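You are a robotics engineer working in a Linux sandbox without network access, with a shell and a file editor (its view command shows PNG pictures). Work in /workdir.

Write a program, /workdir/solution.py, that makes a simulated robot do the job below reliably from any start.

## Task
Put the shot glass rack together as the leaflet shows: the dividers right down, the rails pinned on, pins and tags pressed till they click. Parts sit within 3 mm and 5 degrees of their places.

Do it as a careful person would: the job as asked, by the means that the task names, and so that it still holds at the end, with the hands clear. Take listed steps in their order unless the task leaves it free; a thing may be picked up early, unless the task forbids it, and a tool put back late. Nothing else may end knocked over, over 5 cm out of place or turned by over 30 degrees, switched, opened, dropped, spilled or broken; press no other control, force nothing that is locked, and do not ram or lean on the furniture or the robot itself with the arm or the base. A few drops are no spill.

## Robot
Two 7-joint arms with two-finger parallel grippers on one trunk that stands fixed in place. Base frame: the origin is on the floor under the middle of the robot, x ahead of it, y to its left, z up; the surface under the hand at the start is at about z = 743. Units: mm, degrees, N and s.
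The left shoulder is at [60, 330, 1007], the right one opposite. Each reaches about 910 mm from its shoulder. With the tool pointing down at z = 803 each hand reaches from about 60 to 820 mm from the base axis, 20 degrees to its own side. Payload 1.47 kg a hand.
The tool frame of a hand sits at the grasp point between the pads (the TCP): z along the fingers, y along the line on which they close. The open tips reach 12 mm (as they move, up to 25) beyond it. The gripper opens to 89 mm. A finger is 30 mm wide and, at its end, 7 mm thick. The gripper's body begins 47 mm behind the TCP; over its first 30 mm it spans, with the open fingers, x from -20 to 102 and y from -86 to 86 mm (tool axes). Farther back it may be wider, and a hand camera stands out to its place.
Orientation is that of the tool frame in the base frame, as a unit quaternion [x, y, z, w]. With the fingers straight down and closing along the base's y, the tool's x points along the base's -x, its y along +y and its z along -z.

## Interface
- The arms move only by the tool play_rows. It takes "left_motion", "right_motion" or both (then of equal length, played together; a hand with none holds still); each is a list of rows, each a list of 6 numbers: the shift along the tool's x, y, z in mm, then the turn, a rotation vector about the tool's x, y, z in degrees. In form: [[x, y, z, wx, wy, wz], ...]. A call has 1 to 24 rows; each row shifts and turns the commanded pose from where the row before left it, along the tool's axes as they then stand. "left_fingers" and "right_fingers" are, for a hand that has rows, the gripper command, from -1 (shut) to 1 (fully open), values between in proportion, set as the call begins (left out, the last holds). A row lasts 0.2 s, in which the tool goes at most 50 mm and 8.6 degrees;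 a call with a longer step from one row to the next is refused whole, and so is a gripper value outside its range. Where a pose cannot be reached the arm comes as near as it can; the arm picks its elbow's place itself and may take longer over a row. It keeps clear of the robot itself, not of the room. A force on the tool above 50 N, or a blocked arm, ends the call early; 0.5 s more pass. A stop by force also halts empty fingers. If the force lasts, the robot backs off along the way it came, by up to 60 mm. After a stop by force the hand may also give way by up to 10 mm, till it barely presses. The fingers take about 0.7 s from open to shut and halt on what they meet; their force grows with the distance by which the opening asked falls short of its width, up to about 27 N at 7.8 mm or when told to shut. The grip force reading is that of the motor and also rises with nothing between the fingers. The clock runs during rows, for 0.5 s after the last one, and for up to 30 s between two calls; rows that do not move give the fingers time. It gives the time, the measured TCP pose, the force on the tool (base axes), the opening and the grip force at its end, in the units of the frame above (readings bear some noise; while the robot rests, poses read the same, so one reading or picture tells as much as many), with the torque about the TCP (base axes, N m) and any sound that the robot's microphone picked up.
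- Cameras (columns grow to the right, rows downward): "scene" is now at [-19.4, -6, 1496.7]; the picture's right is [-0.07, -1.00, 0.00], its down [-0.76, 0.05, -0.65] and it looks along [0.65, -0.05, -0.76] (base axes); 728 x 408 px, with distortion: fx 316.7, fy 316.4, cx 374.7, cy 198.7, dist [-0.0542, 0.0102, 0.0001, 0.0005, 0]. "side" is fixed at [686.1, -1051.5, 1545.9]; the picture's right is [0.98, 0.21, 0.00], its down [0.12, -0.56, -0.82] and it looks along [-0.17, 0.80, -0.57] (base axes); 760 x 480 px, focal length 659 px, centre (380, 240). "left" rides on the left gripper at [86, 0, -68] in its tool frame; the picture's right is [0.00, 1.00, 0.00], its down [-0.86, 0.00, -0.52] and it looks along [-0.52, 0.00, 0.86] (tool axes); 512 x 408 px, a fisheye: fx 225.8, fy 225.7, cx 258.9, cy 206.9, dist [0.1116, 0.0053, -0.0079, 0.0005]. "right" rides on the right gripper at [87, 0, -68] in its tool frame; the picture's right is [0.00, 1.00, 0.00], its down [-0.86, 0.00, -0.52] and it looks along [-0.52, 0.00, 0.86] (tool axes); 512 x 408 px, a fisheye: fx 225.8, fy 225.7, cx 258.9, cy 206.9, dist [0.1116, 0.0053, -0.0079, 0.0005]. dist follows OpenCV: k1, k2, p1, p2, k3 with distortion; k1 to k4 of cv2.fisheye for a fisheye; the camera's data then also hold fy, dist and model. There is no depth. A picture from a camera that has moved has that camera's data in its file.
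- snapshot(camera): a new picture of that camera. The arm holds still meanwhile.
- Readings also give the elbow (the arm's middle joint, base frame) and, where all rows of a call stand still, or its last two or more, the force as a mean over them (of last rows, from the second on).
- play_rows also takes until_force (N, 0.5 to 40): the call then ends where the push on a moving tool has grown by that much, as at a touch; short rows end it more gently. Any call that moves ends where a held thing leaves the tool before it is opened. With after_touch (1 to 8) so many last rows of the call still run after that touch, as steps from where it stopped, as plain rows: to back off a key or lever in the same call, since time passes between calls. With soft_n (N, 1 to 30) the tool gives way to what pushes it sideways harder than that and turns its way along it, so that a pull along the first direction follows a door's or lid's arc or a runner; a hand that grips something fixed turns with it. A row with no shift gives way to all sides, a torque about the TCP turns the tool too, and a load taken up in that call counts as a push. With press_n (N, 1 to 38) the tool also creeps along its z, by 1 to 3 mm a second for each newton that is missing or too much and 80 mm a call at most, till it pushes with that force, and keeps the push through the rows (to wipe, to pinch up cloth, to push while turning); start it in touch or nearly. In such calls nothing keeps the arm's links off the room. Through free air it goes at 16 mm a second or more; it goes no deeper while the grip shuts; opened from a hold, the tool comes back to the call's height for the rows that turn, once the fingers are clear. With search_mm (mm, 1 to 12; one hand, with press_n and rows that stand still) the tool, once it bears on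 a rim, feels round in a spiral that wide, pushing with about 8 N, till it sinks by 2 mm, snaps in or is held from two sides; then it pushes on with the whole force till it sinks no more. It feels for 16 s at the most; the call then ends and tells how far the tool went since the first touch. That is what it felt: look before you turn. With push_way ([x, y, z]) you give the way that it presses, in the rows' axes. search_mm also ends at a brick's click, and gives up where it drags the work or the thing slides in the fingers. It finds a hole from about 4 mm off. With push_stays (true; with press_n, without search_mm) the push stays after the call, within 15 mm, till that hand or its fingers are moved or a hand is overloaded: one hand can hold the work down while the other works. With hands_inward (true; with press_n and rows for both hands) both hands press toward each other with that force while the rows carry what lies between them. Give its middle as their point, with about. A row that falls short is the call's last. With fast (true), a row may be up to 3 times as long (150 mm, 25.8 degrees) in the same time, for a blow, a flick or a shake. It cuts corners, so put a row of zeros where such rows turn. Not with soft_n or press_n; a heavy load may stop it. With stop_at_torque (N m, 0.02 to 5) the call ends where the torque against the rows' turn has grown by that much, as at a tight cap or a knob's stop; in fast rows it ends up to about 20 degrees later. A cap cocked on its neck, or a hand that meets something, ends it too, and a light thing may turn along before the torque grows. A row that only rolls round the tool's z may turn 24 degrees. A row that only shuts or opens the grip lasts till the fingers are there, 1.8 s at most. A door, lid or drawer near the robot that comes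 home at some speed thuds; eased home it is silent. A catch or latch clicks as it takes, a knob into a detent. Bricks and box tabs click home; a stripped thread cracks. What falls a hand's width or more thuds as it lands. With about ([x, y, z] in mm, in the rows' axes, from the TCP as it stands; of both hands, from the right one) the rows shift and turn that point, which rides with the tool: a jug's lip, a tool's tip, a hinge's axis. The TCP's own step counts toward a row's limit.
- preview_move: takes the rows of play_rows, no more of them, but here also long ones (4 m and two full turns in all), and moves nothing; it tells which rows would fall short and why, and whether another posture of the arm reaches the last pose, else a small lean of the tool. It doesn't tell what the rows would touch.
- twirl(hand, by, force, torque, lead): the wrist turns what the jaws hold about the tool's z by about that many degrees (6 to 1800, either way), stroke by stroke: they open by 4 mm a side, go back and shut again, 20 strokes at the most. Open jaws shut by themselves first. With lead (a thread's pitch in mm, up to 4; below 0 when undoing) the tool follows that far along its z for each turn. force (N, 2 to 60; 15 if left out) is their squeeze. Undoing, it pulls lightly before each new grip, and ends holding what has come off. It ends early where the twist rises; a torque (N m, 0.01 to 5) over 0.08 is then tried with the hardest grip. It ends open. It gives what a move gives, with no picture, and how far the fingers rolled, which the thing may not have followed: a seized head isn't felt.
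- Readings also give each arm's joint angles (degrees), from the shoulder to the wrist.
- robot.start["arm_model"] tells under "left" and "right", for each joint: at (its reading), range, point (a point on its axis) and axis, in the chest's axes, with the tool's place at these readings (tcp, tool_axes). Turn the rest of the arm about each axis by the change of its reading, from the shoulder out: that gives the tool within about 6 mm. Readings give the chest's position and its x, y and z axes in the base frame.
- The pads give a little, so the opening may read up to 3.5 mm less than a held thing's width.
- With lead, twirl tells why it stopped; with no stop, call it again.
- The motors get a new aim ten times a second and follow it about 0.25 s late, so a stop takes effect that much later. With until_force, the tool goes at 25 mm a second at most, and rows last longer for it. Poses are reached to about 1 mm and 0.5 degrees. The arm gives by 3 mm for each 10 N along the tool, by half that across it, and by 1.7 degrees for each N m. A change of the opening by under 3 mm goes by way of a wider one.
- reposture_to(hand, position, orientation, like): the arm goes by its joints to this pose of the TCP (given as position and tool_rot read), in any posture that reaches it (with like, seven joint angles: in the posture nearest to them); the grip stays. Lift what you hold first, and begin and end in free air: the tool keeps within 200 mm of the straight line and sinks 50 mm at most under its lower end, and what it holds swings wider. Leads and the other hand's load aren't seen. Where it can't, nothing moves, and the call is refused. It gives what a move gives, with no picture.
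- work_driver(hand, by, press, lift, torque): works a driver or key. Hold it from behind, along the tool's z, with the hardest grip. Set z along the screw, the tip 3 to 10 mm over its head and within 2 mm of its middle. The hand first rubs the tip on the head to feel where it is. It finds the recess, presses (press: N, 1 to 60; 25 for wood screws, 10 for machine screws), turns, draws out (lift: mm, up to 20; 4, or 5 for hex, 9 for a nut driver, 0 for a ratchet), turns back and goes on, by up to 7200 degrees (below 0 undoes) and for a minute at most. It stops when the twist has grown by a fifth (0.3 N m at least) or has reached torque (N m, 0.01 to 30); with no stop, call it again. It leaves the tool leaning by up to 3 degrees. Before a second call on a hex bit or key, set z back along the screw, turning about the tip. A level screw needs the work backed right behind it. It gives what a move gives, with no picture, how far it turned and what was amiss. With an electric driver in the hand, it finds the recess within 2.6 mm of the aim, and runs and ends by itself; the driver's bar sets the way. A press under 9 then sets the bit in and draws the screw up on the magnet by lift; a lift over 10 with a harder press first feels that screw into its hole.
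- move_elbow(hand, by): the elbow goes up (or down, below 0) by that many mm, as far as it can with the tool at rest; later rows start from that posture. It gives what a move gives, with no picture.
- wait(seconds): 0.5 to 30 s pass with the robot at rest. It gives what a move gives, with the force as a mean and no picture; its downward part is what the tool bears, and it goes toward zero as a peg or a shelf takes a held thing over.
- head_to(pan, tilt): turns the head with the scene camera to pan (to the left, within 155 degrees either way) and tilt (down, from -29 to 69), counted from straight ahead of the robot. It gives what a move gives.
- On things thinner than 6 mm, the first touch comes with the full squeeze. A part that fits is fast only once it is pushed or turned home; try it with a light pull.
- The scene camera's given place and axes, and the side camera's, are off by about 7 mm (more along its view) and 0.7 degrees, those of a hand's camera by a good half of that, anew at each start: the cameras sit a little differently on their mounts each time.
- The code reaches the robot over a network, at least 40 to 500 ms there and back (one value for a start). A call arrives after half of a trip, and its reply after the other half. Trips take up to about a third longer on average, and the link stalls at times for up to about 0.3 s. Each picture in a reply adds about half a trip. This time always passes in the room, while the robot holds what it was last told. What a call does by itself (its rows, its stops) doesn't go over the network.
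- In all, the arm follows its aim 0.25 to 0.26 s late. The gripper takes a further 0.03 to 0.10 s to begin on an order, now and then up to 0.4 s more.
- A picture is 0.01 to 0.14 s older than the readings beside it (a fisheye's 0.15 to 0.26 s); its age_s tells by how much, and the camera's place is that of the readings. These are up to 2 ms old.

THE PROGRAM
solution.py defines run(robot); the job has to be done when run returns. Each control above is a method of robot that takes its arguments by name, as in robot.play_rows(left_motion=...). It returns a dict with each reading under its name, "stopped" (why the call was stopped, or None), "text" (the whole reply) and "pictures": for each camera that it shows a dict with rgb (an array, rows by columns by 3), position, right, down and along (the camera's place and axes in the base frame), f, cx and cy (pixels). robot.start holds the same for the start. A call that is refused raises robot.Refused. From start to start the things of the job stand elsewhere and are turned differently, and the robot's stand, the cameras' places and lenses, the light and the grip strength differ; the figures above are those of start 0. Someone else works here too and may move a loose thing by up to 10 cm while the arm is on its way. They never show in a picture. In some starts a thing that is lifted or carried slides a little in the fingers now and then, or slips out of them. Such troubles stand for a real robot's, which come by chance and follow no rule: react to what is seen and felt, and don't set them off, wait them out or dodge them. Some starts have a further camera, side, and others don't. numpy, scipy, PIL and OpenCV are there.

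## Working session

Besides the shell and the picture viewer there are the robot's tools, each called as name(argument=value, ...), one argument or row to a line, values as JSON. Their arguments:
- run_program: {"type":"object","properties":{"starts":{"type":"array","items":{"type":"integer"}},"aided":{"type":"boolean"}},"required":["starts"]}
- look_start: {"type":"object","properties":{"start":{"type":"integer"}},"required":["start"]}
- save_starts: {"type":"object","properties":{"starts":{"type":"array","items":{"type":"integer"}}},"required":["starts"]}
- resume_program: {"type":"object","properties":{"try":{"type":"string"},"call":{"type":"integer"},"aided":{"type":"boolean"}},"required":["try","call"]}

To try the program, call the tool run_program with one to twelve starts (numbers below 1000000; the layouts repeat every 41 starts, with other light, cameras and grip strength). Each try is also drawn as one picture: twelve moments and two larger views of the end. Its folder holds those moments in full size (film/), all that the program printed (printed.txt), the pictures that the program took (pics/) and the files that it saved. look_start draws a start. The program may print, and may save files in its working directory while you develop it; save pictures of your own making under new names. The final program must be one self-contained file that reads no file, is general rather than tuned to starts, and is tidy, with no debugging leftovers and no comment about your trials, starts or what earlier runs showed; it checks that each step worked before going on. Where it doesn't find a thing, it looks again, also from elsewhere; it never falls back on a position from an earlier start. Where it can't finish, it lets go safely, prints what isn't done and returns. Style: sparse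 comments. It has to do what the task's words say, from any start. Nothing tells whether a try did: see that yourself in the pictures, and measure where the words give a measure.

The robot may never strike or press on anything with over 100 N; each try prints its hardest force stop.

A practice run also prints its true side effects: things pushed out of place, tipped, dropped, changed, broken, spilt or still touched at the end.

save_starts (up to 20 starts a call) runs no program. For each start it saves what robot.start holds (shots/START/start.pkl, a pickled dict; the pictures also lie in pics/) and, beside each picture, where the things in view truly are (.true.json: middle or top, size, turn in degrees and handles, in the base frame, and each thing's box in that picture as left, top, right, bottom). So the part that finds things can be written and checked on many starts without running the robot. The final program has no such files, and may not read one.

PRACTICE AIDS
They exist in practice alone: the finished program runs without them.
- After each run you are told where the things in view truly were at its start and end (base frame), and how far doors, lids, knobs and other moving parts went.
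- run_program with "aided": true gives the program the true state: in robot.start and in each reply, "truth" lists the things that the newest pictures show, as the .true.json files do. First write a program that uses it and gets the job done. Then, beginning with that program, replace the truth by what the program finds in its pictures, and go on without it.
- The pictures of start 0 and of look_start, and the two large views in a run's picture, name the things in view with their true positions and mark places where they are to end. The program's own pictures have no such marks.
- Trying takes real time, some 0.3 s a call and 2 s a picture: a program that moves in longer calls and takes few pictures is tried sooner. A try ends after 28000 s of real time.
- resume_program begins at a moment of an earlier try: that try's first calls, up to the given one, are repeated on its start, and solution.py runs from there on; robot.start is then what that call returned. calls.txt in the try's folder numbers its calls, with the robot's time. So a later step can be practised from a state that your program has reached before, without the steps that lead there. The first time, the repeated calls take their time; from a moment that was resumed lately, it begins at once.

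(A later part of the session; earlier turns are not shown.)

```bash
cd /workdir; cat src/f_plans.py
```

```text
FIT, PASS, MOVE, HOPELESS = 0.0, 3.0, 7.0, 19.0


def tool_axes(ahead, closing):
    return np.array([np.cross(closing, ahead), closing, ahead], float).T


class Grip:
    """A way to hold a thing, in its own axes: where the tips go, the way the fingers point and close.

    It serves to FIT the thing, to PASS it to the other hand, or only to MOVE it to a better place.
    The tips may stay higher by slack and come down to air above the ground; the fingers may lean by leeway.
    """

    def __init__(self, use, tips, ahead, closing, width, cost=0.0, slack=2.0, air=1.2, leeway=47):
        self.use, self.tips, self.ahead, self.closing = use, vec(*tips), ahead, closing
        self.width, self.cost, self.slack, self.air, self.leeway = width, cost, slack, air, leeway


def plate_grips(on_top, across):
    return ([Grip(FIT, (x, 0, 7), -Z, Y, 3, x / 60) for x in on_top]
            + [Grip(PASS, (x, 0, -7), Z, Y, 3) for x in on_top]
            + [Grip(PASS, (x, 4.5, 0), Y, Z, 54, slack=5.5, air=-0.5) for x in across])


def end_grips():
    """Pinches of a pin from head to tip, for where it lies along a wall."""
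    for skew, aside in itertools.product(range(-24, 25, 6), range(-12, 13, 2)):
        R, tip = turn(X, skew), PIN_H * np.sin(np.radians(skew))
        if abs(aside - tip) < 13.5 and abs(aside + tip) < 16 and (abs(aside) > 5 or not aside):
            cost = 1 + abs(skew) / 20 + (abs(aside - tip) / 10) ** 3
            yield Grip(MOVE, 7 * X + aside * R @ Y, X, R @ Z, 37, cost, 3.5, 0.5, 14)


GRIPS = {
    LONG: plate_grips((0, 30, 60, 90), (-30, 30)),
    SHORT: plate_grips((0, 60), (0, -60, 60)),
    RAIL: [Grip(FIT, (x, 0, -2), -Z, Y, 19, x / 60) for x in (0, 25, 50, 75, 100)] + [Grip(PASS, (30, 4, 0), Y, Z, 12)],
    PIN: [Grip(FIT, (0, 0, 9), -Z, Y, 18, leeway=8), Grip(PASS, (0, 0, 0), Z, Y, 8, 1)]
    + [Grip(PASS, (6, 0, z), X, Y, 8, cost, 8) for z, cost in ((-13.5, 0), (-17, 0.7), (-21, 2.5))]
    + [Grip(MOVE, (6, 0, z), X, Y, 18, 0, 3.5) for z in (12, 22)] + list(end_grips()),
    TAG: [Grip(FIT, (0, 0, 1), -Z, Y, 10), Grip(FIT, (0, 0, 7.5), -Z, Y, 10, 2.5, leeway=16),
          Grip(FIT, (0, 0, 4), -Z, X, 30, 2), Grip(PASS, (0, 0, 0), Z, Y, 10),
          Grip(PASS, (0, 4, -14), Y, X, 30, 0, 3.5), Grip(PASS, (5, 0, -14), X, Y, 10),
          Grip(MOVE, (0, 4, 0), Y, X, 30, 0, 5.5), Grip(MOVE, (0, 4, 0), Y, Z, 25, 0, 5.5)],
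    RACK: [Grip(FIT, (RACK_L - WALL / 2, 0, 30), -Z, X, WALL)],
}


def symmetries(shape):
    turns = [turn(Z, by) for by in range(0, 360, 30 if shape is PIN else 180)]
    return [Pose(R=R) for R in turns + ([R @ turn(X, 180) for R in turns] if shape is RAIL else [])]


@functools.cache
def hand_skin(gap):
    boxes = finger_boxes(gap)
    return np.concatenate([skin_of(boxes[0::4] + boxes[1::4], 4.5), skin_of(boxes[2::4] + boxes[3::4], 11),
                           skin_of(HAND_BODY, 20)])


def off_the_bench(tool):
    return all(tool(box.corners())[:, 2].min() > MAT_Z + 6 for box in HAND_BODY)


def tightness(room):
    return np.inf if room < -1.5 else 4 * np.exp(-room / 2.5)


class Hold:
    """A planned grasp: the thing as it will lie in the fingers, and the tool's pose and opening."""

    def __init__(self, hand, thing, load, use, width, pose, cost, touches=False):
        self.hand, self.thing, self.load, self.use = hand, thing, load, use
        self.width, self.pose, self.cost, self.touches = width, pose, cost, touches
        self.gap = self.aside = None

    def likeness(self, other):
        """What it costs to resemble a grasp that has failed."""
        near = np.linalg.norm(self.pose.p - other.pose.p)
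        alike = near < 25 and self.width == other.width and abs(self.pose.R[:, 1] @ other.pose.R[:, 1]) > 0.95
        return alike * (2 + 2.5 * (near < 9))


def grasp_poses(pose, grip, ground):
    """Tool poses for the grip on a thing at this pose, what they cost, and whether the tips go down to the ground."""
    closing, ahead = pose.R @ grip.closing, pose.R @ grip.ahead
    if grip.use == MOVE and abs(closing[2]) < 0.4:
        closing = unit(at_height(closing, 0))
    elif grip.air < 0 and abs(closing[2]) < 0.1:
        # Both tips have to scrape the ground to catch a flat plate.
        tips = pose(grip.tips) + np.outer((-1, 1), closing) * (grip.width / 2 + 3)
        closing = unit(at_height(tips[1] - tips[0], np.diff(ground(tips))[0]))
    plumb = unit(closing * closing[2] - Z)
    ways = [turn(closing, lean) @ plumb for lean in (0, -15, 15, -30, 30, -45, 45)]
    for way in ways + [ahead] * int(grip.use != MOVE and angle(ahead, plumb) > 3):
        off, lean = angle(way, ahead), angle(way, -Z)
        if off > grip.leeway or lean > 50:
            continue
        R, tips = tool_axes(way, closing), pose(grip.tips)
        rim = vec(*itertools.product(range(-15, 16, 5), (-grip.width / 2 - 12, grip.width / 2 + 12), [0])) @ R.T

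        def too_low(tips):
            return (ground(tips + rim) + grip.air - (tips + rim)[:, 2]).max()

        if too_low(tips) > 0 and abs(R[2, 0]) > 0.2 and grip.use == MOVE and grip.leeway > 20:
            tips = tips + R[:, 0] * np.clip(too_low(tips) / R[2, 0], -9, 9)
        short = too_low(tips)
        if short < grip.slack:
            tool = Pose(tips + max(short, 0) * Z - tip_reach(grip.width) * way, R)
            cost = off / 25 + lean / 30 + max(short, 0) / 5
            yield from ((tool @ Pose(R=turn(Z, by)), cost, short > -1) for by in (0, 180))


def swivels(shape, pose):
    """How a thing may come to lie as the jaws shut on it: pose, cost, and the best use that it leaves."""
    yield pose, 0, FIT
    if shape is TAG:
        yield from ((Pose(pose.p, turn(Z, by) @ pose.R), 2.2, MOVE) for by in (-22, 22))
    if shape in (LONG, SHORT) and 12 < angle(pose.R[:, 2], Z) < 42:
        yield flat(at_height(pose(20 * Z), pose(-PLATE_H * Z)[2] + PLATE_H), pose.yaw), 1, FIT


def holds_on(thing, hands, ground):
    """All grasps of a lying thing that these hands reach."""
    shape, lying, sames = thing.shape, thing.pose, symmetries(thing.shape)
    if shape is PIN and abs(lying.R[2, 2]) < 0.8:
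        lying, sames = Pose(lying.p, tool_axes(lying.R[:, 2], unit(np.cross(Z, lying.R[:, 2])))), sames[::6]
    for (pose, extra, best_use), grip, same in itertools.product(swivels(shape, lying), GRIPS[shape], sames):
        use = max(best_use, grip.use)
        for (tool, cost, touches), hand in itertools.product(grasp_poses(pose @ same, grip, ground), hands):
            cost += use + grip.cost + extra + strain(hand, tool)
            if np.isfinite(cost):
                yield Hold(hand, thing, Thing(shape, tool.inverse() @ pose), use, grip.width, tool, cost, touches)


@functools.cache
def jaw_path(width):
    """Points that the pads pass through on their last 5 mm to a thing of this width."""
    sides = [s * (width / 2 + d) for s in (-1, 1) for d in np.arange(-0.5, 5.1, 1.1)]
    return vec(*itertools.product(np.linspace(-15, 15, 13), sides, tip_reach(width) - np.arange(0, 21, 4)))


def open_for(hold, boxes):
    """Chooses the opening, and a sidestep to come down clear of a wall; gives the cost of the hand's tightness."""
    if hold.thing.shape is PIN and hold.use == PASS:
        x, _, z = hold.load.pose(np.outer(np.arange(-13, 7), Z)).T
        between_pads = (np.abs(x) < 14) & (z < tip_reach(hold.width) - 1.5)
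        if between_pads.sum() < 6 or clearance(hand_skin(hold.width), hold.load.boxes()) < -1.2:
            return np.inf
    near = [box for box in boxes if box.distance(hold.pose.p) < 260]
    shutting = clearance(hold.pose(jaw_path(hold.width)), near)
    if shutting < -1 or not off_the_bench(hold.pose):
        return np.inf
    own, options = hold.thing.boxes() * (hold.thing.shape is not RACK), [(np.inf, 0, 0)]
    for spare, narrowness in ((16, 0), (10, 0.5), (5, 2)):
        points = hand_skin(hold.width + spare)
        there = clearance(hold.pose(points), near)
        for aside in (0, -3.5, 3.5)[:3 * (there > -1.5) if there < 3 else 1]:
            room = min(clearance(hold.pose(points + vec(aside, 0, -back)), near) for back in (0, 25))
            cost = narrowness + tightness(room) + (aside != 0) * (0.5 + max(0, -there))
            options.append((cost + 3 * (clearance(hold.pose(points + aside * X), own) < 0.5), hold.width + spare, aside))
        if min(options)[0] < 1:
            break
    cost, hold.gap, hold.aside = min(options)
    return cost + 2 * max(0, 1 - shutting)


def shoving_poses(part, ahead, floor):
    """Costs and poses of the shut hand just behind the part, whose skin is given, with its tips above the floor."""
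    across, middle = np.cross(Z, ahead), part.mean(0)
    for by, lean, air in itertools.product(range(0, 360, 90), (0, -38, 38), (3, 6)):
        R = turn(across, lean) @ down(heading(ahead) + by)
        fingers = hand_skin(0)[hand_skin(0)[:, 2] > -15] @ R.T
        height = floor + air - fingers[:, 2].min()
        low = fingers[fingers[:, 2] + height < part[:, 2].max() - 1]
        for share in (0, -0.4, 0.4, -0.8, 0.8) if len(low) and off_the_bench(Pose(height * Z, R)) else ():
            wide = 15 if by % 180 else 7.2
            abreast = np.abs((part - middle) @ across - share * wide) < wide + 3
            behind = ((part[abreast] - middle) @ ahead).min() - (low @ ahead).max() - 5
            place = at_height(middle + share * wide * across + behind * ahead, height)
            yield abs(share) + abs(lean) / 40 + air / 3 - wide / 15, Pose(place, R)


def shoves(thing, hands, boxes, ground):
    """Straight pushes that bring a hemmed-in part into the open: cost, hand, first and last pose."""
    middle, part = thing.pose.p, skin_of(thing.boxes(), 4)
    handles = thing.pose([(-100, 0, 0), (100, 0, 0)] if thing.shape is RAIL else [(0, 0, 0)])
    fingers = hand_skin(0)[hand_skin(0)[:, 2] > -15]
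    boxes = [box for box in boxes if box.distance(handles).min() < 140]
    for way, length in itertools.product(range(0, 360, 180 if thing.shape is RAIL else 15), (35, 55, 75)):
        ahead = level(way + thing.pose.yaw * (thing.shape is RAIL))
        path = np.linspace(0, length, length // 7)[:, None, None] * ahead
        floor = ground(middle + np.outer((-35, 0, length + 20), ahead))
        opening = max(clearance(handle + length * ahead, boxes) for handle in handles)
        effort = tightness(clearance(part + path, boxes) + 2) + max(0, 36 - opening) / 3 + floor[2] - floor[1]
        effort += length / 50 * (1 + max(0, ahead[0]))
        for cost, first in shoving_poses(part, ahead, floor.max()) if effort < 8 else ():
            last = first.shifted((length + 5) * ahead)
            effort_of_arm, hand = min((strain(hand, first) + strain(hand, last), hand) for hand in hands)
            cost += effort + effort_of_arm
            if cost < 13:
                cost += tightness(clearance(first(fingers) + path, boxes) - 1)
            if cost < 13:
                yield cost, hand, first, last


def seats(hand, load, place, gap, boxes):
    """Costs and tool poses that bring the load to this place, the best first."""
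    found = []
    for same in symmetries(load.shape):
        tool = place @ same @ load.pose.inverse()
        if tool.R[2, 2] < -0.65:
            cost = strain(hand, tool) + strain(hand, tool.shifted(80 * Z)) + abs(wrist_roll(hand, tool)) / 300
            if np.isfinite(cost):
                found.append((cost + tightness(clearance(tool(hand_skin(gap)), boxes)) / 2, same))
    return sorted([seat for seat in found if np.isfinite(seat[0])], key=lambda seat: seat[0])


def takings(load, gap, least):
    """Grasps to fit it with, for the other hand, of a load in a tool frame: cost, width and tool pose."""
    giver = finger_boxes(gap) + HAND_BODY
    for grip, same, by in itertools.product(GRIPS[load.shape], symmetries(load.shape), (0, 180)):
        if grip.use == FIT and not (load.shape is PIN and by):
            tips = grip.tips + (load.shape is TAG) * vec(0, 0, 4 - grip.tips[2])
            taker = load.pose @ same @ Pose(tips - tip_reach(grip.width) * grip.ahead,
                                            tool_axes(grip.ahead, grip.closing) @ turn(Z, by))
            points = hand_skin(grip.width + 14)
            room = min(clearance(taker(points), giver), clearance(taker(points[points[:, 2] < -25]), giver) - 8)
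            if room > least:
                yield grip.cost + tightness(room), grip.width, taker


def meetings(hand, load, gap, least, place, boxes):
    """Where to pass a load on: cost, the giver's pose, the taker's grip width and its pose in the giver's frame."""
    found = []
    points = np.r_[skin_of(load.boxes() + HAND_BODY, 40)]
    for cost, width, taker in takings(load, gap, least):
        facing = turn_between(unit(Z - taker.R[:, 2]), -SIDE[hand] * Y)
        middle = facing @ (Z + taker.R[:, 2])
        plumb = np.degrees(np.arctan2(middle[0], -middle[2]))
        for spin, yaw in itertools.product(range(-180, 180, 30), (0, -25, 25)):
            R = turn(Z, yaw) @ turn(Y, plumb + spin) @ facing
            leans = angle(R[:, 2], -Z), angle(R @ taker.R[:, 2], -Z)
            giver = Pose(place - R @ load.pose.p + 2.8 * max(0, max(leans) - 45) * Z, R)
            if max(leans) < 100:
                found.append((cost + sum(leans) / 60 + abs(yaw) / 50 + strain(hand, giver)
                              + strain(OTHER[hand], giver @ taker), giver, width, taker))
    for cost, giver, width, taker in sorted(found, key=lambda meeting: meeting[0]):
        if np.isfinite(cost) and min(clearance(giver(points), boxes),
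                                     clearance((giver @ taker)(skin_of(HAND_BODY, 40)), boxes)) > 20:
            yield cost, giver, width, taker


def vantages(hand, now, points, hiding, other):
    """Poses, the best first, from which the hand sees the points from another side than the other hand."""
    found, target = [], points.mean(0)
    seen_from = unit(at_height(other(CAMERA_AT) - target, 0))
    poses = [viewpoint(target, yaw, distance, pitch) for yaw in range(0, 360, 20)
             for distance, pitch in ((215, 25), (245, 32), (270, 20), (305, 32))]
    for pose in [now] * int(angle(target - now(CAMERA_AT), now.R @ CAMERA_WAY) < 35) + poses:
        eye = pose(CAMERA_AT)
        cost = (strain(hand, pose) + 3 * abs(unit(at_height(eye - target, 0)) @ seen_from) ** 2
                + np.linalg.norm(eye - target) / 60 + max(0, 260 - arms_apart(hand, pose, other)) / 25
                + 0.7 * (pose is not now) + max(0, angle(target - eye, pose.R @ CAMERA_WAY) - 12) / 8
                + 5 * np.mean(np.any([box.hides(eye, points, -0.3) for box in hiding], axis=0)))
        if np.isfinite(cost):
            found.append((cost, pose))
    return [pose for _, pose in sorted(found, key=lambda vantage: vantage[0])]
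```

```bash
cd /workdir; sed -n 268,324p runs/017_start39/debug.txt | cut -c1-190; echo ------; sed -n 44,100p runs/017_start33/debug.txt | cut -c1-190
```

```text
[#573 p109 1095s] FILL 12 tag
[#573 p109 1095s]  choose tag [ 631.4 -308.3  755.6] right FIT w 10 gap 20 aside 0 lean 1 yaw 167 cost 5.2
[#576 p110 1100s]     recheck tag q0.90 [ 631.4 -308.4  755.7] yaw 166.7 tilt 1.1 | err [ 0. -1.  1.] y76 t0 moved [-0.  -0.1  0.   0.  -0.  -0.3] 0s
[#578 p110 1106s]     feel right True rest [-0.3  0.3 -1. ] F [-0.9, -0.3, 0.1]
[#579 p110 1108s]     feel right True rest [-0.3 -0.4 -0.5] F [-0.9, -0.1, -0.5]
[#584 p110 1116s]  picked True gap 10.1
[#584 p110 1116s]   park left
[#591 p110 1131s] DROP tag [358.5 116.7 881.7]
[#593 p110 1136s] PRINT Trying again: the tag slipped from the right hand.
[#593 p110 1136s]   park right
[#604 p113 1154s]   search tag 1 3s
[#604 p113 1154s]       tag q0.46 [357.  118.1 810.3] yaw 179.0 tilt 5.1 | err [-0.  0. 10.] y91 t0
[#604 p113 1154s] FILL 12 tag
[#613 p116 1172s]   search tag 1 2s
[#613 p116 1172s]       tag q0.48 [357.  118.  809.2] yaw 179.1 tilt 7.2 | err [-0. -0.  9.] y91 t0
[#622 p119 1190s]   search tag 1 4s
[#622 p119 1190s]       tag q0.40 [356.8 118.3 811.8] yaw -0.7 tilt 6.9 | err [-0.  0. 12.] y91 t0
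[#631 p122 1210s]   search tag 1 1s
[#640 p125 1224s]   search tag 1 1s
[#640 p125 1224s]       tag q0.15 [ 357.  -117.4  818.8] yaw 93.7 tilt 92.5 | err [-4.  9. 20.] y91 t0
[#650 p128 1247s]   search tag 1 0s
[#659 p131 1263s]   search tag 1 0s
[#669 p134 1280s]   search tag 1 1s
[#680 p137 1299s]   search tag 1 0s
[#690 p140 1316s]   search tag 1 0s
[#700 p143 1337s]   search tag 1 0s
[#710 p146 1358s]   search tag 1 0s
[#720 p149 1375s]   search tag 1 0s
[#732 p152 1400s]   search tag 1 0s
[#732 p152 1400s]  choose tag [357.  118.  809.2] left FIT w 10 gap 26 aside 0 lean 7 yaw 179 cost 5.3
[#735 p153 1407s]     recheck tag q0.77 [357.2 116.8 809.2] yaw -179.2 tilt 7.0 | err [ 0. -1.  9.] y91 t0 moved [ 0.2 -1.1  0.   0.2  0.   1.7] 0s
[#737 p153 1412s]     feel left True rest [-0.8 -0.7  0.7] F [0.5, -0.1, 0.1]
[#738 p153 1414s]     feel left True rest [ 0.1  0.2 -0.3] F [-0.2, 0.6, -0.1]
   . #739 left [356.8, 120.2, 835.7] F [0.3, 0.4, 1.6] gap 0.0  snap
[#751 p156 1433s]   search tag 1 1s
[#751 p156 1433s]       tag q0.44 [357.6 115.4 808.7] yaw 176.8 tilt 6.5 | err [-0. -1. 10.] y91 t0
[#751 p156 1433s] PRINT Trying again: the grasp missed the tag.
[#751 p156 1433s] FILL 12 tag
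[#762 p159 1456s]   search tag 1 1s
[#773 p162 1479s]   search tag 1 0s
[#783 p165 1496s]   search tag 1 1s
[#793 p168 1518s]   search tag 1 1s
[#803 p171 1536s]   search tag 1 0s
[#813 p174 1557s]   search tag 1 0s
[#823 p177 1574s]   search tag 1 1s
[#833 p180 1592s]   search tag 1 2s
[#833 p180 1592s]       tag q0.16 [ 357.6 -119.7  818.2] yaw 95.7 tilt 86.8 | err [-3.  8. 19.] y91 t0
[#842 p183 1609s]   search tag 1 1s
[#851 p186 1626s]   search tag 1 2s
[#851 p186 1626s]       tag q0.27 [357.6 107.6 805.7] yaw -0.3 tilt 90.7 | err [-0. -8.  7.] y91 t0
[#862 p189 1650s]   search tag 1 0s
[#874 p192 1674s]   search tag 1 0s
[#885 p195 1697s]   search tag 1 1s
[#885 p195 1697s] PRINT Not finished: no tag is to be found. Not done: 1 x tag.
[#885 p195 1697s]   park left
[#888 p195 1707s]   park right
[#890 p195 1711s] PRINT END calls 890 pics 195 clock 1711 real 2341 cpu 156
------
[#113 p26 220s]  picked True gap 2.7
[#113 p26 220s]   park right
[#117 p26 225s] DROP long divider [606.5  69.8 880.3]
[#119 p26 230s] PRINT Trying again: the long divider slipped from the left hand.
[#128 p29 241s]   search long divider 2 29s
[#128 p29 241s]       long divider q0.80 [668.9 132.7 769.2] yaw -0.1 tilt 4.0 | err [-0.  1. -1.] y0 t4
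[#128 p29 241s]       long divider q0.80 [667.4 142.2 770. ] yaw -0.0 tilt 16.1 | err [-2. 10. -0.] y0 t4
[#128 p29 241s] FILL 0 long divider
[#128 p29 241s]  choose NONE
[#137 p32 286s]   search long divider 2 25s
[#137 p32 286s]       long divider q0.61 [661.1 132.2 770.2] yaw 0.1 tilt 4.0 | err [-8.  0.  0.] y0 t4
[#137 p32 286s]       long divider q0.44 [612.1  83.4 768.8] yaw 158.6 tilt 2.2 | err [  2. -13. -12.] y-27 t64
[#137 p32 286s]     take_stock long divider q0.44 [612.1  82.9 765.7] yaw 158.4 tilt 4.4 | err [  2. -13. -15.] y-27 t64 moved [-0.3  0.5 -3.1 -2.2 -0.2 -0.2] 8s
[#137 p32 286s]  choose long divider [661.1 132.2 770.2] left FIT w 3 gap 19 aside 0 lean 4 yaw -180 cost 5.5
[#141 p33 323s]     recheck long divider q0.58 [662.9 130.9 770.7] yaw -0.0 tilt 5.7 | err [-6. -1.  1.] y0 t4 moved [ 1.8 -1.3  0.5 -1.7  0.8 -0.1] 3s
[#144 p33 332s]     feel left True rest [-0.6 -0.9  0.7] F [0.7, 0.7, 0.1]
[#145 p33 334s]     feel left True rest [-0.3  0.2 -0.4] F [-0.3, -0.5, 0.5]
[#150 p33 342s]  picked True gap 2.7
[#157 p35 356s]   watch {'left': (array([442.,  -4., 884.]), 90), 'right': (array([288., -59., 952.]), 20)}
[#157 p35 356s]     locate_rack rack q0.81 [409.8  -1.7 739.9] yaw 89.7 tilt 0.0 | err [-0. -1. -0.] y90 t0 moved [ 0.5 -0.  -0.1 -0.  -0.   0.1] 0s
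[#157 p35 356s]     measure_load long divider q0.42 [441.1 -13.  851.1] yaw -90.1 tilt 0.7 | err [-1. -3. -1.] y-90 t0 moved [ 1.1  0.5  1.   0.2 -0.5 -0. ] 6s
[#160 p37 365s]   watch {'left': (array([441.,   7., 876.]), 90), 'right': (array([288., -59., 952.]), 20)}
[#160 p37 365s]     locate_rack rack q0.81 [409.9  -1.9 739.9] yaw 89.7 tilt 0.1 | err [-0. -1. -0.] y90 t0 moved [-0.2 -0.1 -0.1 -0.1 -0.  -0. ] 0s
[#160 p37 365s]     measure_load long divider q0.40 [440.8  -1.4 842.4] yaw -90.1 tilt 0.3 | err [-0. -3. -2.] y-90 t0 moved [-0.2 -0.1  0.7  0.   0.3 -0. ] 6s
[#166 p37 382s]     feel left True rest [0.1 0.5 0.8] F [0.0, 0.1, -0.9]
[#167 p37 386s]     feel left True rest [ 0.1  0.7 -0.3] F [-0.4, 0.3, -0.6]
[#168 p37 390s]     feel left True rest [ 0.1  0.1 -4.4] F [-1.9, 0.9, 8.3]
[#172 p39 394s]     locate_rack rack q0.74 [409.6   0.2 739.9] yaw 89.7 tilt 0.0 | err [-0. -1. -0.] y90 t0 moved [ 2.1  0.2 -0.1 -0.   0.   0.1] 0s
[#172 p39 394s]     misplacement long divider q0.38 [439.7   0.  772.7] yaw 89.8 tilt 0.1 | err [-0. -1.  1.] y-90 t0 moved [ 0.  -0.   0.7  0.2 -0.   0. ] 4s
[#172 p39 394s] FILL 1 long divider
[#181 p42 412s]   search long divider 1 37s
[#181 p42 412s]       long divider q0.55 [593.9  75.6 761.8] yaw 137.5 tilt 82.3 | err [-1. -1.  7.] y-42 t66
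[#181 p42 412s]     take_stock long divider q0.70 [594.8  76.7 756.3] yaw 137.8 tilt 66.5 | err [-0. -0.  1.] y-42 t66 moved [  0.1  -5.6   0.7 -15.8   0.1   0.5] 5s
[#181 p42 412s]  choose NONE
[#190 p45 457s]   search long divider 1 30s
[#190 p45 457s]       long divider q0.72 [594.8  76.7 756.2] yaw 137.8 tilt 65.6 | err [-0. -0.  1.] y-42 t66
[#190 p45 457s]  choose NONE
[#190 p45 457s]  shoved False
[#199 p48 502s]   search long divider 1 32s
[#199 p48 502s]       long divider q0.71 [595.1  76.9 756.2] yaw 137.8 tilt 65.7 | err [ 0. -0.  1.] y-42 t66
[#199 p48 502s]  choose NONE
[#199 p48 502s]  shoved False
[#208 p51 547s]   search long divider 1 27s
[#208 p51 547s]       long divider q0.51 [596.7  77.9 745.5] yaw -42.2 tilt 91.1 | err [ 2.  1. -9.] y-42 t66
[#208 p51 547s]     take_stock long divider q0.52 [597.8  76.9 746.1] yaw -42.2 tilt 89.5 | err [ 3. -0. -9.] y-42 t66 moved [ 1.5 -0.6 -0.1  1.5  0.   0.1] 9s
[#217 p54 592s]   search long divider 1 22s
[#217 p54 592s]       long divider q0.70 [594.9  76.7 755.9] yaw 137.8 tilt 65.9 | err [-0. -0.  1.] y-42 t66
[#217 p54 592s]  choose NONE
[#217 p54 592s]  shoved False
[#226 p57 629s]   search long divider 1 42s
[#226 p57 629s]       long divider q0.55 [594.5  72.6 761.3] yaw 137.8 tilt 51.4 | err [-0. -4.  6.] y-42 t66
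[#226 p57 629s]     take_stock long divider q0.71 [594.9  76.7 756. ] yaw 137.8 tilt 65.7 | err [-0. -0.  1.] y-42 t66 moved [ 2.5 -6.2 -0.7 14.3  0.   0. ] 0s
[#226 p57 629s]  choose NONE
[#226 p57 629s]  shoved False
[#235 p60 674s]   search long divider 1 34s
[#235 p60 674s]       long divider q0.72 [594.8  76.7 755.9] yaw 137.8 tilt 65.8 | err [-0. -0.  1.] y-42 t66
[#235 p60 674s] PRINT Trying again: the long divider cannot be grasped where it was seen.
```

```bash
cd /workdir; ls runs/017_start33 runs/017_start33/pics | head -30; cat tools/lib.py; cat tools/t_plan.py
```

```text
runs/017_start33:
calls.txt
debug.txt
film
film.png
fits.pkl
pics
printed.txt
replies.pkl
solution.py

runs/017_start33/pics:
000_left.json
000_left.png
000_right.json
000_right.png
000_scene.json
000_scene.png
000_side.json
000_side.png
003_left.json
003_left.png
007_right.json
007_right.png
019_left.json
019_left.png
024_left.json
024_left.png
028_left.json
028_left.png
import glob,pickle,sys,time,json
for _f in sorted(glob.glob('/workdir/src/*.py')): exec(compile(open(_f).read(),_f,'exec'))
np.set_printoptions(precision=1,suppress=True,linewidth=200)
def entries(run):
    run=run if run.startswith('/') else '/workdir/runs/'+run
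    out=[]
    with open(run+'/replies.pkl','rb') as f:
        while True:
            try: out.append(pickle.load(f))
            except (EOFError,pickle.UnpicklingError): return out
def decode(d):
    d=dict(d)
    if d.get('pictures'): d['pictures']={k:{**v,'rgb':cv2.imdecode(v['rgb'],1)} for k,v in d['pictures'].items()}
    return d
class Fake:
    class Refused(Exception): pass
    def __init__(s,start): s.start=start
def load(run,first=False):
    """arms, list of views (each with .truth, .n, .reading)"""
    E=entries(run); A=Arms(Fake(decode(E[0][2]))); V=[]; n=0
    if first:
        for h in HANDS: A.view_of(h,A.reading['pictures'][h])
    for name,args,d in E[1:]:
        n+='refused' not in d
        if 'left_position' in d: A.reading=d
        if name=='snapshot' and args['camera'] in HANDS:
            v=A.view_of(args['camera'],decode(d)['pictures'][args['camera']]); v.truth=d.get('truth'); v.n=n; v.reading=A.reading; V.append(v)
    return A,V
def alltruth(V):
    d={}
    for v in V:
        for t in v.truth or []: d[(t['name'],tuple(t['centre']))]=t
    return list(d.values())
def mkview(l,cams):
    A=Arms(Fake(l['state'])); A.cameras=cams
    return A.view_of(l['cam'],l['pic'])
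def draw(v,things=(),k=1,boxes=(),crop=None,at=None,wire=()):
    im=cv2.resize(v.rgb,None,fx=k,fy=k,interpolation=cv2.INTER_CUBIC)[...,::-1].copy(); pts=[]
    for t in things:
        for e in edge_points(v,t,boxes):
            for q in e[2]:
                pts.append(q); cv2.circle(im,tuple(np.round(((q+.5)*k-.5)*8).astype(int)),8 if k>1 else 4,(255,0,255) if t.shape.colour!='red' else (0,255,0),-1,cv2.LINE_AA,3)
    for b in wire:
        c=b.corners()
        for i in range(8):
            for j in (1,2,4):
                if not i&j:
                    l=c[i]+np.linspace(0,1,20)[:,None]*(c[i|j]-c[i]); q=(v.project(l)+.5)*k-.5
                    cv2.polylines(im,[np.round(q*8).astype(np.int32)],False,(0,255,255),1,cv2.LINE_AA,3)
    if at is not None: pts=[v.project(np.array(at,float))]
    if crop and pts:
        c=np.clip((np.mean(pts,0)*k).astype(int),0,np.array(im.shape[1::-1])-1); im=np.pad(im,((crop,crop),(crop,crop),(0,0)))[c[1]:c[1]+2*crop,c[0]:c[0]+2*crop]
    elif crop: im=im[:2*crop,:2*crop]*0
    return im
def tile(ims,cols,out='/workdir/view/a.png'):
    ims=[np.dstack([i]*3) if i.ndim==2 else i for i in ims]
    H=max(i.shape[0] for i in ims);W=max(i.shape[1] for i in ims)
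    ims=[np.pad(np.clip(i,0,255).astype(np.uint8),((0,H-i.shape[0]),(0,W-i.shape[1]),(0,0))) for i in ims]
    while len(ims)%cols: ims.append(ims[0]*0)
    cv2.imwrite(out,np.vstack([np.hstack(ims[i:i+cols]) for i in range(0,len(ims),cols)]))
def fmt(P): return '%s yaw %.1f tilt %.1f'%(np.round(P.p,1),P.yaw,angle(P.R[:,2],Z))
SH={s.name:s for s in (MAT,RACK,LONG,SHORT,RAIL,PIN,TAG)}
def pictures(run):
    out={}; n=0
    for name,args,d in entries(run)[1:]:
        n+='refused' not in d
        if name=='snapshot': out[n]=(d,args['camera'])
    return out
def fits(run):
    """records with rebuilt views"""
    P=pictures(run); out=[]; cache={}
    with open('/workdir/runs/'+run+'/fits.pkl','rb') as f:
        while True:
            try: r=pickle.load(f)
            except (EOFError,pickle.UnpicklingError): return out
            V=[]
            for n,h,mount,cast,g in r['views']:
                c=Camera.__new__(Camera); c.mount=Pose(*mount); c.cast=cast
                if n not in cache: cache[n]=decode(P[n][0])['pictures'][h]
                v=View(cache[n],c,[Box(Pose(*p),hf) for p,hf in g]); v.n=n; v.truth=P[n][0].get('truth'); V.append(v)
            r['views']=V; r['boxes']=[Box(Pose(*p),hf) for p,hf in r['boxes']]; sh=SH[r['shape']]
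            if 'marks' in r and sh is RACK:
                sh=copy.copy(RACK); sh.marks=r['marks']; sh.clues=r.get('clues') or sh.clues; sh.yaws=r.get('yaws',sh.yaws)
                if 'sboxes' in r: sh.boxes=[Box(Pose(*p),hf) for p,hf in r['sboxes']]
            r['shape']=sh; r['result']=[Thing(sh,Pose(*p),q) for p,q in r['result']]
            if r['kind']=='refit': r['thing']=Thing(sh,Pose(*r['pose']))
            else: r['known']=[Thing(sh,Pose(*p)) for p in r['known']]
            out.append(r)
def rerun(r):
    if r['kind']=='refit': return [refit(r['views'],r['thing'],r['boxes'],r['spread'],Pose(r.get('pivot',r['thing'].pose.p),r['axes']))]
    return search(r['views'],r['shape'],r['centre'],r['half'],r['boxes'],r['floors'],r['count'],r['known'])
def pickfit(F,n,name): return [r for r in F if r['n']==n and r['shape'].name.startswith(name)]
exec(open('/workdir/tools/lib.py').read())
sys.path.insert(0,'/workdir/tools'); from truth import truth,start
def true_thing(t):
    n=t['name']; p=t['centre']
    if n=='shot glass rack': return Thing(RACK,flat((p[0],p[1],p[2]-30),t['yaw']))
    if n=='push pin': return Thing(PIN,Pose(p,turn(Z,t['yaw'])@turn(X,t['tilt'])))
    if n=='rack tag': return Thing(TAG,Pose(p,turn(Z,t['yaw']+90)@turn(X,t['tilt'])))
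    sh={'long divider':LONG,'short divider':SHORT,'top rail':RAIL}.get(n)
    if sh: return Thing(sh,Pose(p,turn(Z,t['yaw'])@turn(X,t['tilt'])))
def world(s):
    T=truth(s); J=Job(Fake(start(s))); B=J.bench
    B.things=[x for x in map(true_thing,T) if x]; B.rack=[t for t in B.things if t.shape is RACK][0]; B.things.remove(B.rack)
    sd=sorted(B.loose(SHORT),key=lambda t:t.pose.p[1])
    B.mat=Thing(MAT,flat((round((np.median([t.pose.p[0] for t in sd])-619)/50)*50+619,sd[-1].pose.p[1]-319.5,743)))
    return J
if __name__=='__main__':
  for s in (range(41) if sys.argv[1]=='all' else map(int,sys.argv[1].split(','))):
    J=world(s); B=J.bench; B.seek=lambda *a:0; out=[]; t0=time.time()
    B.rack.pose=flat((B.mat.pose.p[0]-260,0,740),90)
    for slot in B.slots:
        further=lambda h:J.cost_to_fit(h,slot)
        try:
            h=J.choose(B.loose(slot.shape),HANDS,further)
            if not h: raise Setback('x')
            B.things.remove(h.thing)
            if h.cost>float(sys.argv[2]) or h.use==MOVE: out.append('%s@%d,%d %s %s w%d g%d a%d lean%d c%.1f'%(slot.shape.name[:5],*h.thing.pose.p[:2],h.hand[0],{FIT:'FIT',PASS:'PASS',MOVE:'MOVE'}[h.use],h.width,h.gap,h.aside,angle(h.pose.R[:,2],-Z),h.cost))
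        except Setback as e: out.append('FAIL %s %s'%(slot.shape.name,[np.round(t.pose.p) for t in B.loose(slot.shape)]))
        slot.done=True
    print(s,'%.0fs'%(time.time()-t0),' | '.join(out),flush=True)
```

```bash
cd /workdir; cat src/e_arms.py
```

```text
STILL = [[0.0] * 6]
BACK = 55.0
TRAVEL_HEIGHTS, FREE_AIR = (880.0, 930.0, 1000.0), 920.0
PARKED_JOINTS = [42.0, -37.0, -48.0, 136.0, -28.0, 73.0, -101.0]


def shoulder(hand):
    return vec(60, 330 * SIDE[hand], 1007)


def toward_shoulder(hand, pose):
    """The flange's place, and the way from it to the wrist joint (tool axes)."""
    flange = pose(vec(0, 0, -247))
    return flange, unit((shoulder(hand) - flange) @ pose.R * vec(1, 1, 0))


def spare_reach(hand, pose):
    flange, way = toward_shoulder(hand, pose)
    return 640 - np.linalg.norm(flange + 76 * pose.R @ way - shoulder(hand))


def wrist_roll(hand, pose):
    """About where the last joint stands at this pose; it ends near 175 degrees either way."""
    return wrap(SIDE[hand] * heading(-toward_shoulder(hand, pose)[1]) - 5)


def strain(hand, pose):
    """How awkward a pose is for the arm; infinite out of reach."""
    spare = spare_reach(hand, pose)
    if spare < 0 or spare > 470:
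        return np.inf
    return max(0, abs(wrist_roll(hand, pose)) - 140) / 20 + max(0, 25 - spare) / 25


def arms_apart(hand, pose, other, with_hands=False):
    """About how near the two arms come to each other."""
    lines = []
    for side, tool in ((hand, pose), (OTHER[hand], other)):
        wrist = tool(vec(0, 0, -270))
        lines.append(np.r_[np.linspace(shoulder(side), wrist, 12), np.linspace(wrist, tool.p, 6 * with_hands)])
    return np.linalg.norm(lines[0][:, None] - lines[1], axis=-1).min()


def within_reach(hand, pose, spare=12):
    for _ in range(3):
        inward = unit(at_height(shoulder(hand) - pose(vec(0, 0, -247)), 0))
        pose = pose.shifted(inward * max(0, spare - spare_reach(hand, pose)))
    return pose


def viewpoint(target, yaw, distance, pitch=0.0):
    R = down(yaw, pitch)
    return Pose(target - R @ (CAMERA_AT + distance * CAMERA_WAY), R)


def outlook(hand, target, yaw, distance):
    """A pose to see the target from, leaning outward as far as the reach asks."""
    sideways = unit(np.cross(target - shoulder(hand), Z))
    for lean in range(0, 50, 6):
        R = turn(sideways, lean) @ down(yaw)
        pose = Pose(target - R @ (CAMERA_AT + distance * CAMERA_WAY), R)
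        if spare_reach(hand, pose) > 20:
            break
    return within_reach(hand, pose)


def lean_and_yaw(R):
    lean = turn_between(-Z, R[:, 2])
    return turn_vector(lean), heading(-(lean.T @ R)[:, 0])


def sweep(start, goal, step=46.0, rounds=0):
    """Poses a row apart from start to goal, turning the short way plus so many full rounds."""
    (lean, yaw), (last_lean, last_yaw) = lean_and_yaw(start.R), lean_and_yaw(goal.R)
    by = wrap(last_yaw - yaw) + 360 * rounds
    count = int(max(1, np.ceil(np.linalg.norm(goal.p - start.p) / step), abs(by) // 8.4))
    while True:
        poses = [Pose(start.p + t * (goal.p - start.p),
                      Rotation.from_rotvec(lean + t * (last_lean - lean), degrees=True).as_matrix() @ down(yaw + t * by))
                 for t in np.linspace(0, 1, count + 1)]
        if np.linalg.norm(np.array(rows_along(poses))[:, 3:], axis=1).max() < 8.4:
            return poses[1:]
        count += 1


def rows_along(poses):
    return [a.offset_to(b).tolist() for a, b in zip(poses, poses[1:])]


class Arms:
    def __init__(self, robot):
        self.robot, self.reading = robot, robot.start
        self.cameras = {}
        self.held = dict.fromkeys(HANDS)
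        self.dropped = []
        self.latched = 0

    def pose(self, hand):
        return Pose(self.reading[hand + "_position"], Rotation.from_quat(self.reading[hand + "_tool_rot"]).as_matrix())

    def gap(self, hand):
        return self.reading[hand + "_finger_gap"]

    def holder(self, shape):
        return next((hand for hand, load in self.held.items() if load and load.shape is shape), None)

    def loads(self):
        return [load.moved(self.pose(hand)) for hand, load in self.held.items() if load]

    def body(self, hand, gap=None):
        """Boxes of the hand and its load, in the tool frame."""
        return finger_boxes(gap or self.gap(hand)) + HAND_BODY + (self.held[hand].boxes() if self.held[hand] else [])

    def boxes(self, hand):
        return [box.moved(self.pose(hand)) for box in self.body(hand)]

    def view_of(self, hand, picture):
        other = OTHER[hand]
        hiding = [box.moved(self.pose(hand)) for box in finger_boxes(self.gap(hand))]
        hiding += [box.moved(self.pose(other)) for box in finger_boxes(self.gap(other)) + HAND_BODY]
        if hand not in self.cameras:
            self.cameras[hand] = Camera(picture)
        return View(picture, self.cameras[hand], hiding)

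    def look(self, hand):
        return self.view_of(hand, self.robot.snapshot(camera=hand)["pictures"][hand])

    def note(self, reading):
        self.reading = reading
        heard = str(reading.get("heard") or "")
        self.latched += ("snap" in heard or "click" in heard) - ("pop" in heard)
        for hand, load in self.held.items():
            if load and self.gap(hand) < 1:
                self.held[hand] = None
                self.dropped.append(load.moved(self.pose(hand)))
                raise Setback(f"the {load.shape.name} slipped from the {hand} hand")

    def play(self, hand, rows, gap=None, **options):
        """Plays the rows; tells whether they ran to their end."""
        if gap is not None:
            options[hand + "_fingers"] = float(np.clip(gap / 44.5 - 1, -1, 1))
        for first in range(0, len(rows), 24):
            self.note(self.robot.play_rows(**{hand + "_motion": rows[first:first + 24]}, **options))
            if self.reading["stopped"]:
                return False
        return True

    def grip(self, hand, gap):
        for _ in range(4):
            before = self.gap(hand)
            self.play(hand, STILL * 3, gap)
            if abs(self.gap(hand) - before) < 1 or (gap and abs(self.gap(hand) - gap) < 1):
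                return

    def clasp(self, hand, width):
        """Shuts on a thing of this width; if it is not there, the tips go little farther."""
        if width > 20:
            self.grip(hand, width - 9)
        if self.gap(hand) > width - 5:
            self.grip(hand, 0)

    def pushes(self, hand):
        return np.linalg.norm(self.reading[hand + "_ft_force"]) > 7

    def has(self, hand, width):
        return max(1.2, width - 3.6) < self.gap(hand) < width + 2.5

    def lifts(self, hand, width):
        """Lifts a little; tells whether a loose thing of this width comes along, and goes back if not."""
        start = self.pose(hand)
        if max(1.2, width - 5) < self.gap(hand) < width + 4:
            lifted = self.move(hand, start.shifted(10 * Z), 5)
            if lifted and self.reading[hand + "_ft_force"][2] > -14 and self.has(hand, width):
                return True
            self.move(hand, start, 5)
        return False

    def let_go(self, hand, spare=14):
        self.held[hand] = None
        self.grip(hand, self.gap(hand) + spare)

    def move(self, hand, goal, step=46.0, **options):
        start = self.pose(hand)
        return self.play(hand, rows_along([start] + sweep(start, goal, step)) + STILL * 2, **options)

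    def feel(self, hand, goal, force, step):
        """Goes straight on till the push has grown by force; tells whether it got to the goal untouched."""
        start = self.pose(hand)
        return self.play(hand, rows_along([start] + sweep(start, goal, step)) + STILL, until_force=force)

    def grope(self, hand, force):
        """Feels round on a rim till the load sinks in, and pushes it on."""
        self.play(hand, STILL * 2, press_n=force, search_mm=3.5, push_way=(-Z @ self.pose(hand).R).tolist())

    def withdraw(self, hand, by=BACK):
        self.move(hand, self.pose(hand).nudged(-by * np.eye(6)[2]), 15)

    def near(self, hand, goal, mm, degrees):
        error = self.pose(hand).offset_to(goal)
        return np.linalg.norm(error[:3]) < mm and np.linalg.norm(error[3:]) < degrees

    def settle(self, hand, goal, mm=1.0):
        """Corrects the pose till the finger tips, or the load, are within mm of their places across the tool."""
        load = self.held[hand]
        points = load.pose(load.shape.corners) if load else vec((-15, 0, 20), (15, 0, 20))
        start = self.pose(hand)
        for _ in range(5):
            error = np.abs(goal.local(self.pose(hand)(points)) - points).max(0)
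            if (np.hypot(*error[:2]) < mm and error[2] < 2) or not self.move(hand, goal, 12) or self.pushes(hand):
                break
        if not self.near(hand, goal, 3, 1.5):
            self.move(hand, start, 12)
            raise Setback(f"the {hand} hand does not get to its place")

    def reaches(self, hand, poses):
        kept = poses[::-1][::-(-len(poses) // 23)][::-1]
        rows = rows_along([self.pose(hand)] + kept)
        try:
            return "fall short" not in self.robot.preview_move(**{hand + "_motion": rows})["text"]
        except self.robot.Refused:
            return False

    def routes(self, hand, goal):
        """For each way to turn the wrist, routes from the shortest to the highest, and the room they need."""
        start = self.pose(hand)
        (_, yaw), (_, last_yaw) = lean_and_yaw(start.R), lean_and_yaw(goal.R)
        by = wrap(last_yaw - yaw)
        roll = self.reading[hand + "_joint angles"][6] + SIDE[hand] * by

        def over(height, rounds, *hub):
            ends = [within_reach(hand, Pose(at_height(end.p, max(height, end.p[2])), end.R)) for end in (start, goal)]
            stops = [ends[0]] + [Pose(p, end.R) for p in hub for end in ends] + [ends[1]]
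            legs = [sweep(a, b, rounds=rounds * (i == len(hub))) for i, (a, b) in enumerate(zip(stops, stops[1:]))]
            return sweep(start, ends[0]) + sum(legs, []) + sweep(ends[1], goal, 30), 18

        for rounds in sorted((0, -int(np.sign(by))), key=lambda rounds: abs(roll + SIDE[hand] * 360 * rounds)):
            if abs(roll + SIDE[hand] * 360 * rounds) < 235:
                yield [(sweep(start, goal, rounds=rounds), 25)] + [over(height, rounds) for height in TRAVEL_HEIGHTS]
                yield [over(TRAVEL_HEIGHTS[-1], rounds, vec(470, 280 * SIDE[hand], TRAVEL_HEIGHTS[-1]))]

    def route(self, hand, goal, then, obstacles, gap):
        points = skin_of(self.body(hand, max(gap or 0, self.gap(hand))), 18)
        obstacles = obstacles + self.boxes(OTHER[hand])
        at_start, at_goal = clearance(self.pose(hand)(points), obstacles), clearance(goal(points), obstacles)
        if at_goal < 4:
            return None
        for routes in self.routes(hand, goal):
            clear = (poses for poses, room in routes
                     if all(clearance(pose(points), obstacles) > min(room, at_start - 2, at_goal - 2) for pose in poses))
            poses = next(clear, None)
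            if poses and self.reaches(hand, poses + then):
                return poses
        return None

    def park(self, hand, obstacles):
        goal = Pose(vec(400, 430 * SIDE[hand], 980), down(70 * SIDE[hand]))
        if self.near(hand, goal, 15, 4):
            return
        try:
            self.travel(hand, [[goal]], obstacles, make_room=False)
        except NoWay:
            self.move(hand, within_reach(hand, Pose(at_height(self.pose(hand).p, 1000), self.pose(hand).R)))
            if self.pose(hand).p[2] > FREE_AIR:
                with contextlib.suppress(self.robot.Refused):
                    self.note(self.robot.reposture_to(hand=hand, position=goal.p.tolist(), like=PARKED_JOINTS,
                                                      orientation=Rotation.from_matrix(goal.R).as_quat().tolist()))

    def travel(self, hand, options, obstacles, gap=None, make_room=True):
        """Goes to the first pose of the first option whose poses are all in reach; gives that option's index."""
        if self.reading[hand + "_elbow"][2] < 1150:
            with contextlib.suppress(self.robot.Refused):
                self.note(self.robot.move_elbow(hand=hand, by=200))
        crowded = any(arms_apart(hand, poses[-1], self.pose(OTHER[hand]), True) < 130 for poses in options[:2])
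        for parked in (None, OTHER[hand], hand)[int(crowded):] if make_room else [None]:
            if parked:
                self.park(parked, obstacles)
            for index, (goal, *then) in enumerate(options):
                poses = self.route(hand, goal, then, obstacles, gap)
                if poses:
                    if not self.play(hand, rows_along([self.pose(hand)] + poses) + STILL * 3, gap):
                        raise Setback(f"the {hand} hand was stopped on its way: {self.reading['stopped']}")
                    if self.near(hand, goal, 15, 4):
                        return index
        raise NoWay(f"the {hand} hand finds no way to where it is needed")
```

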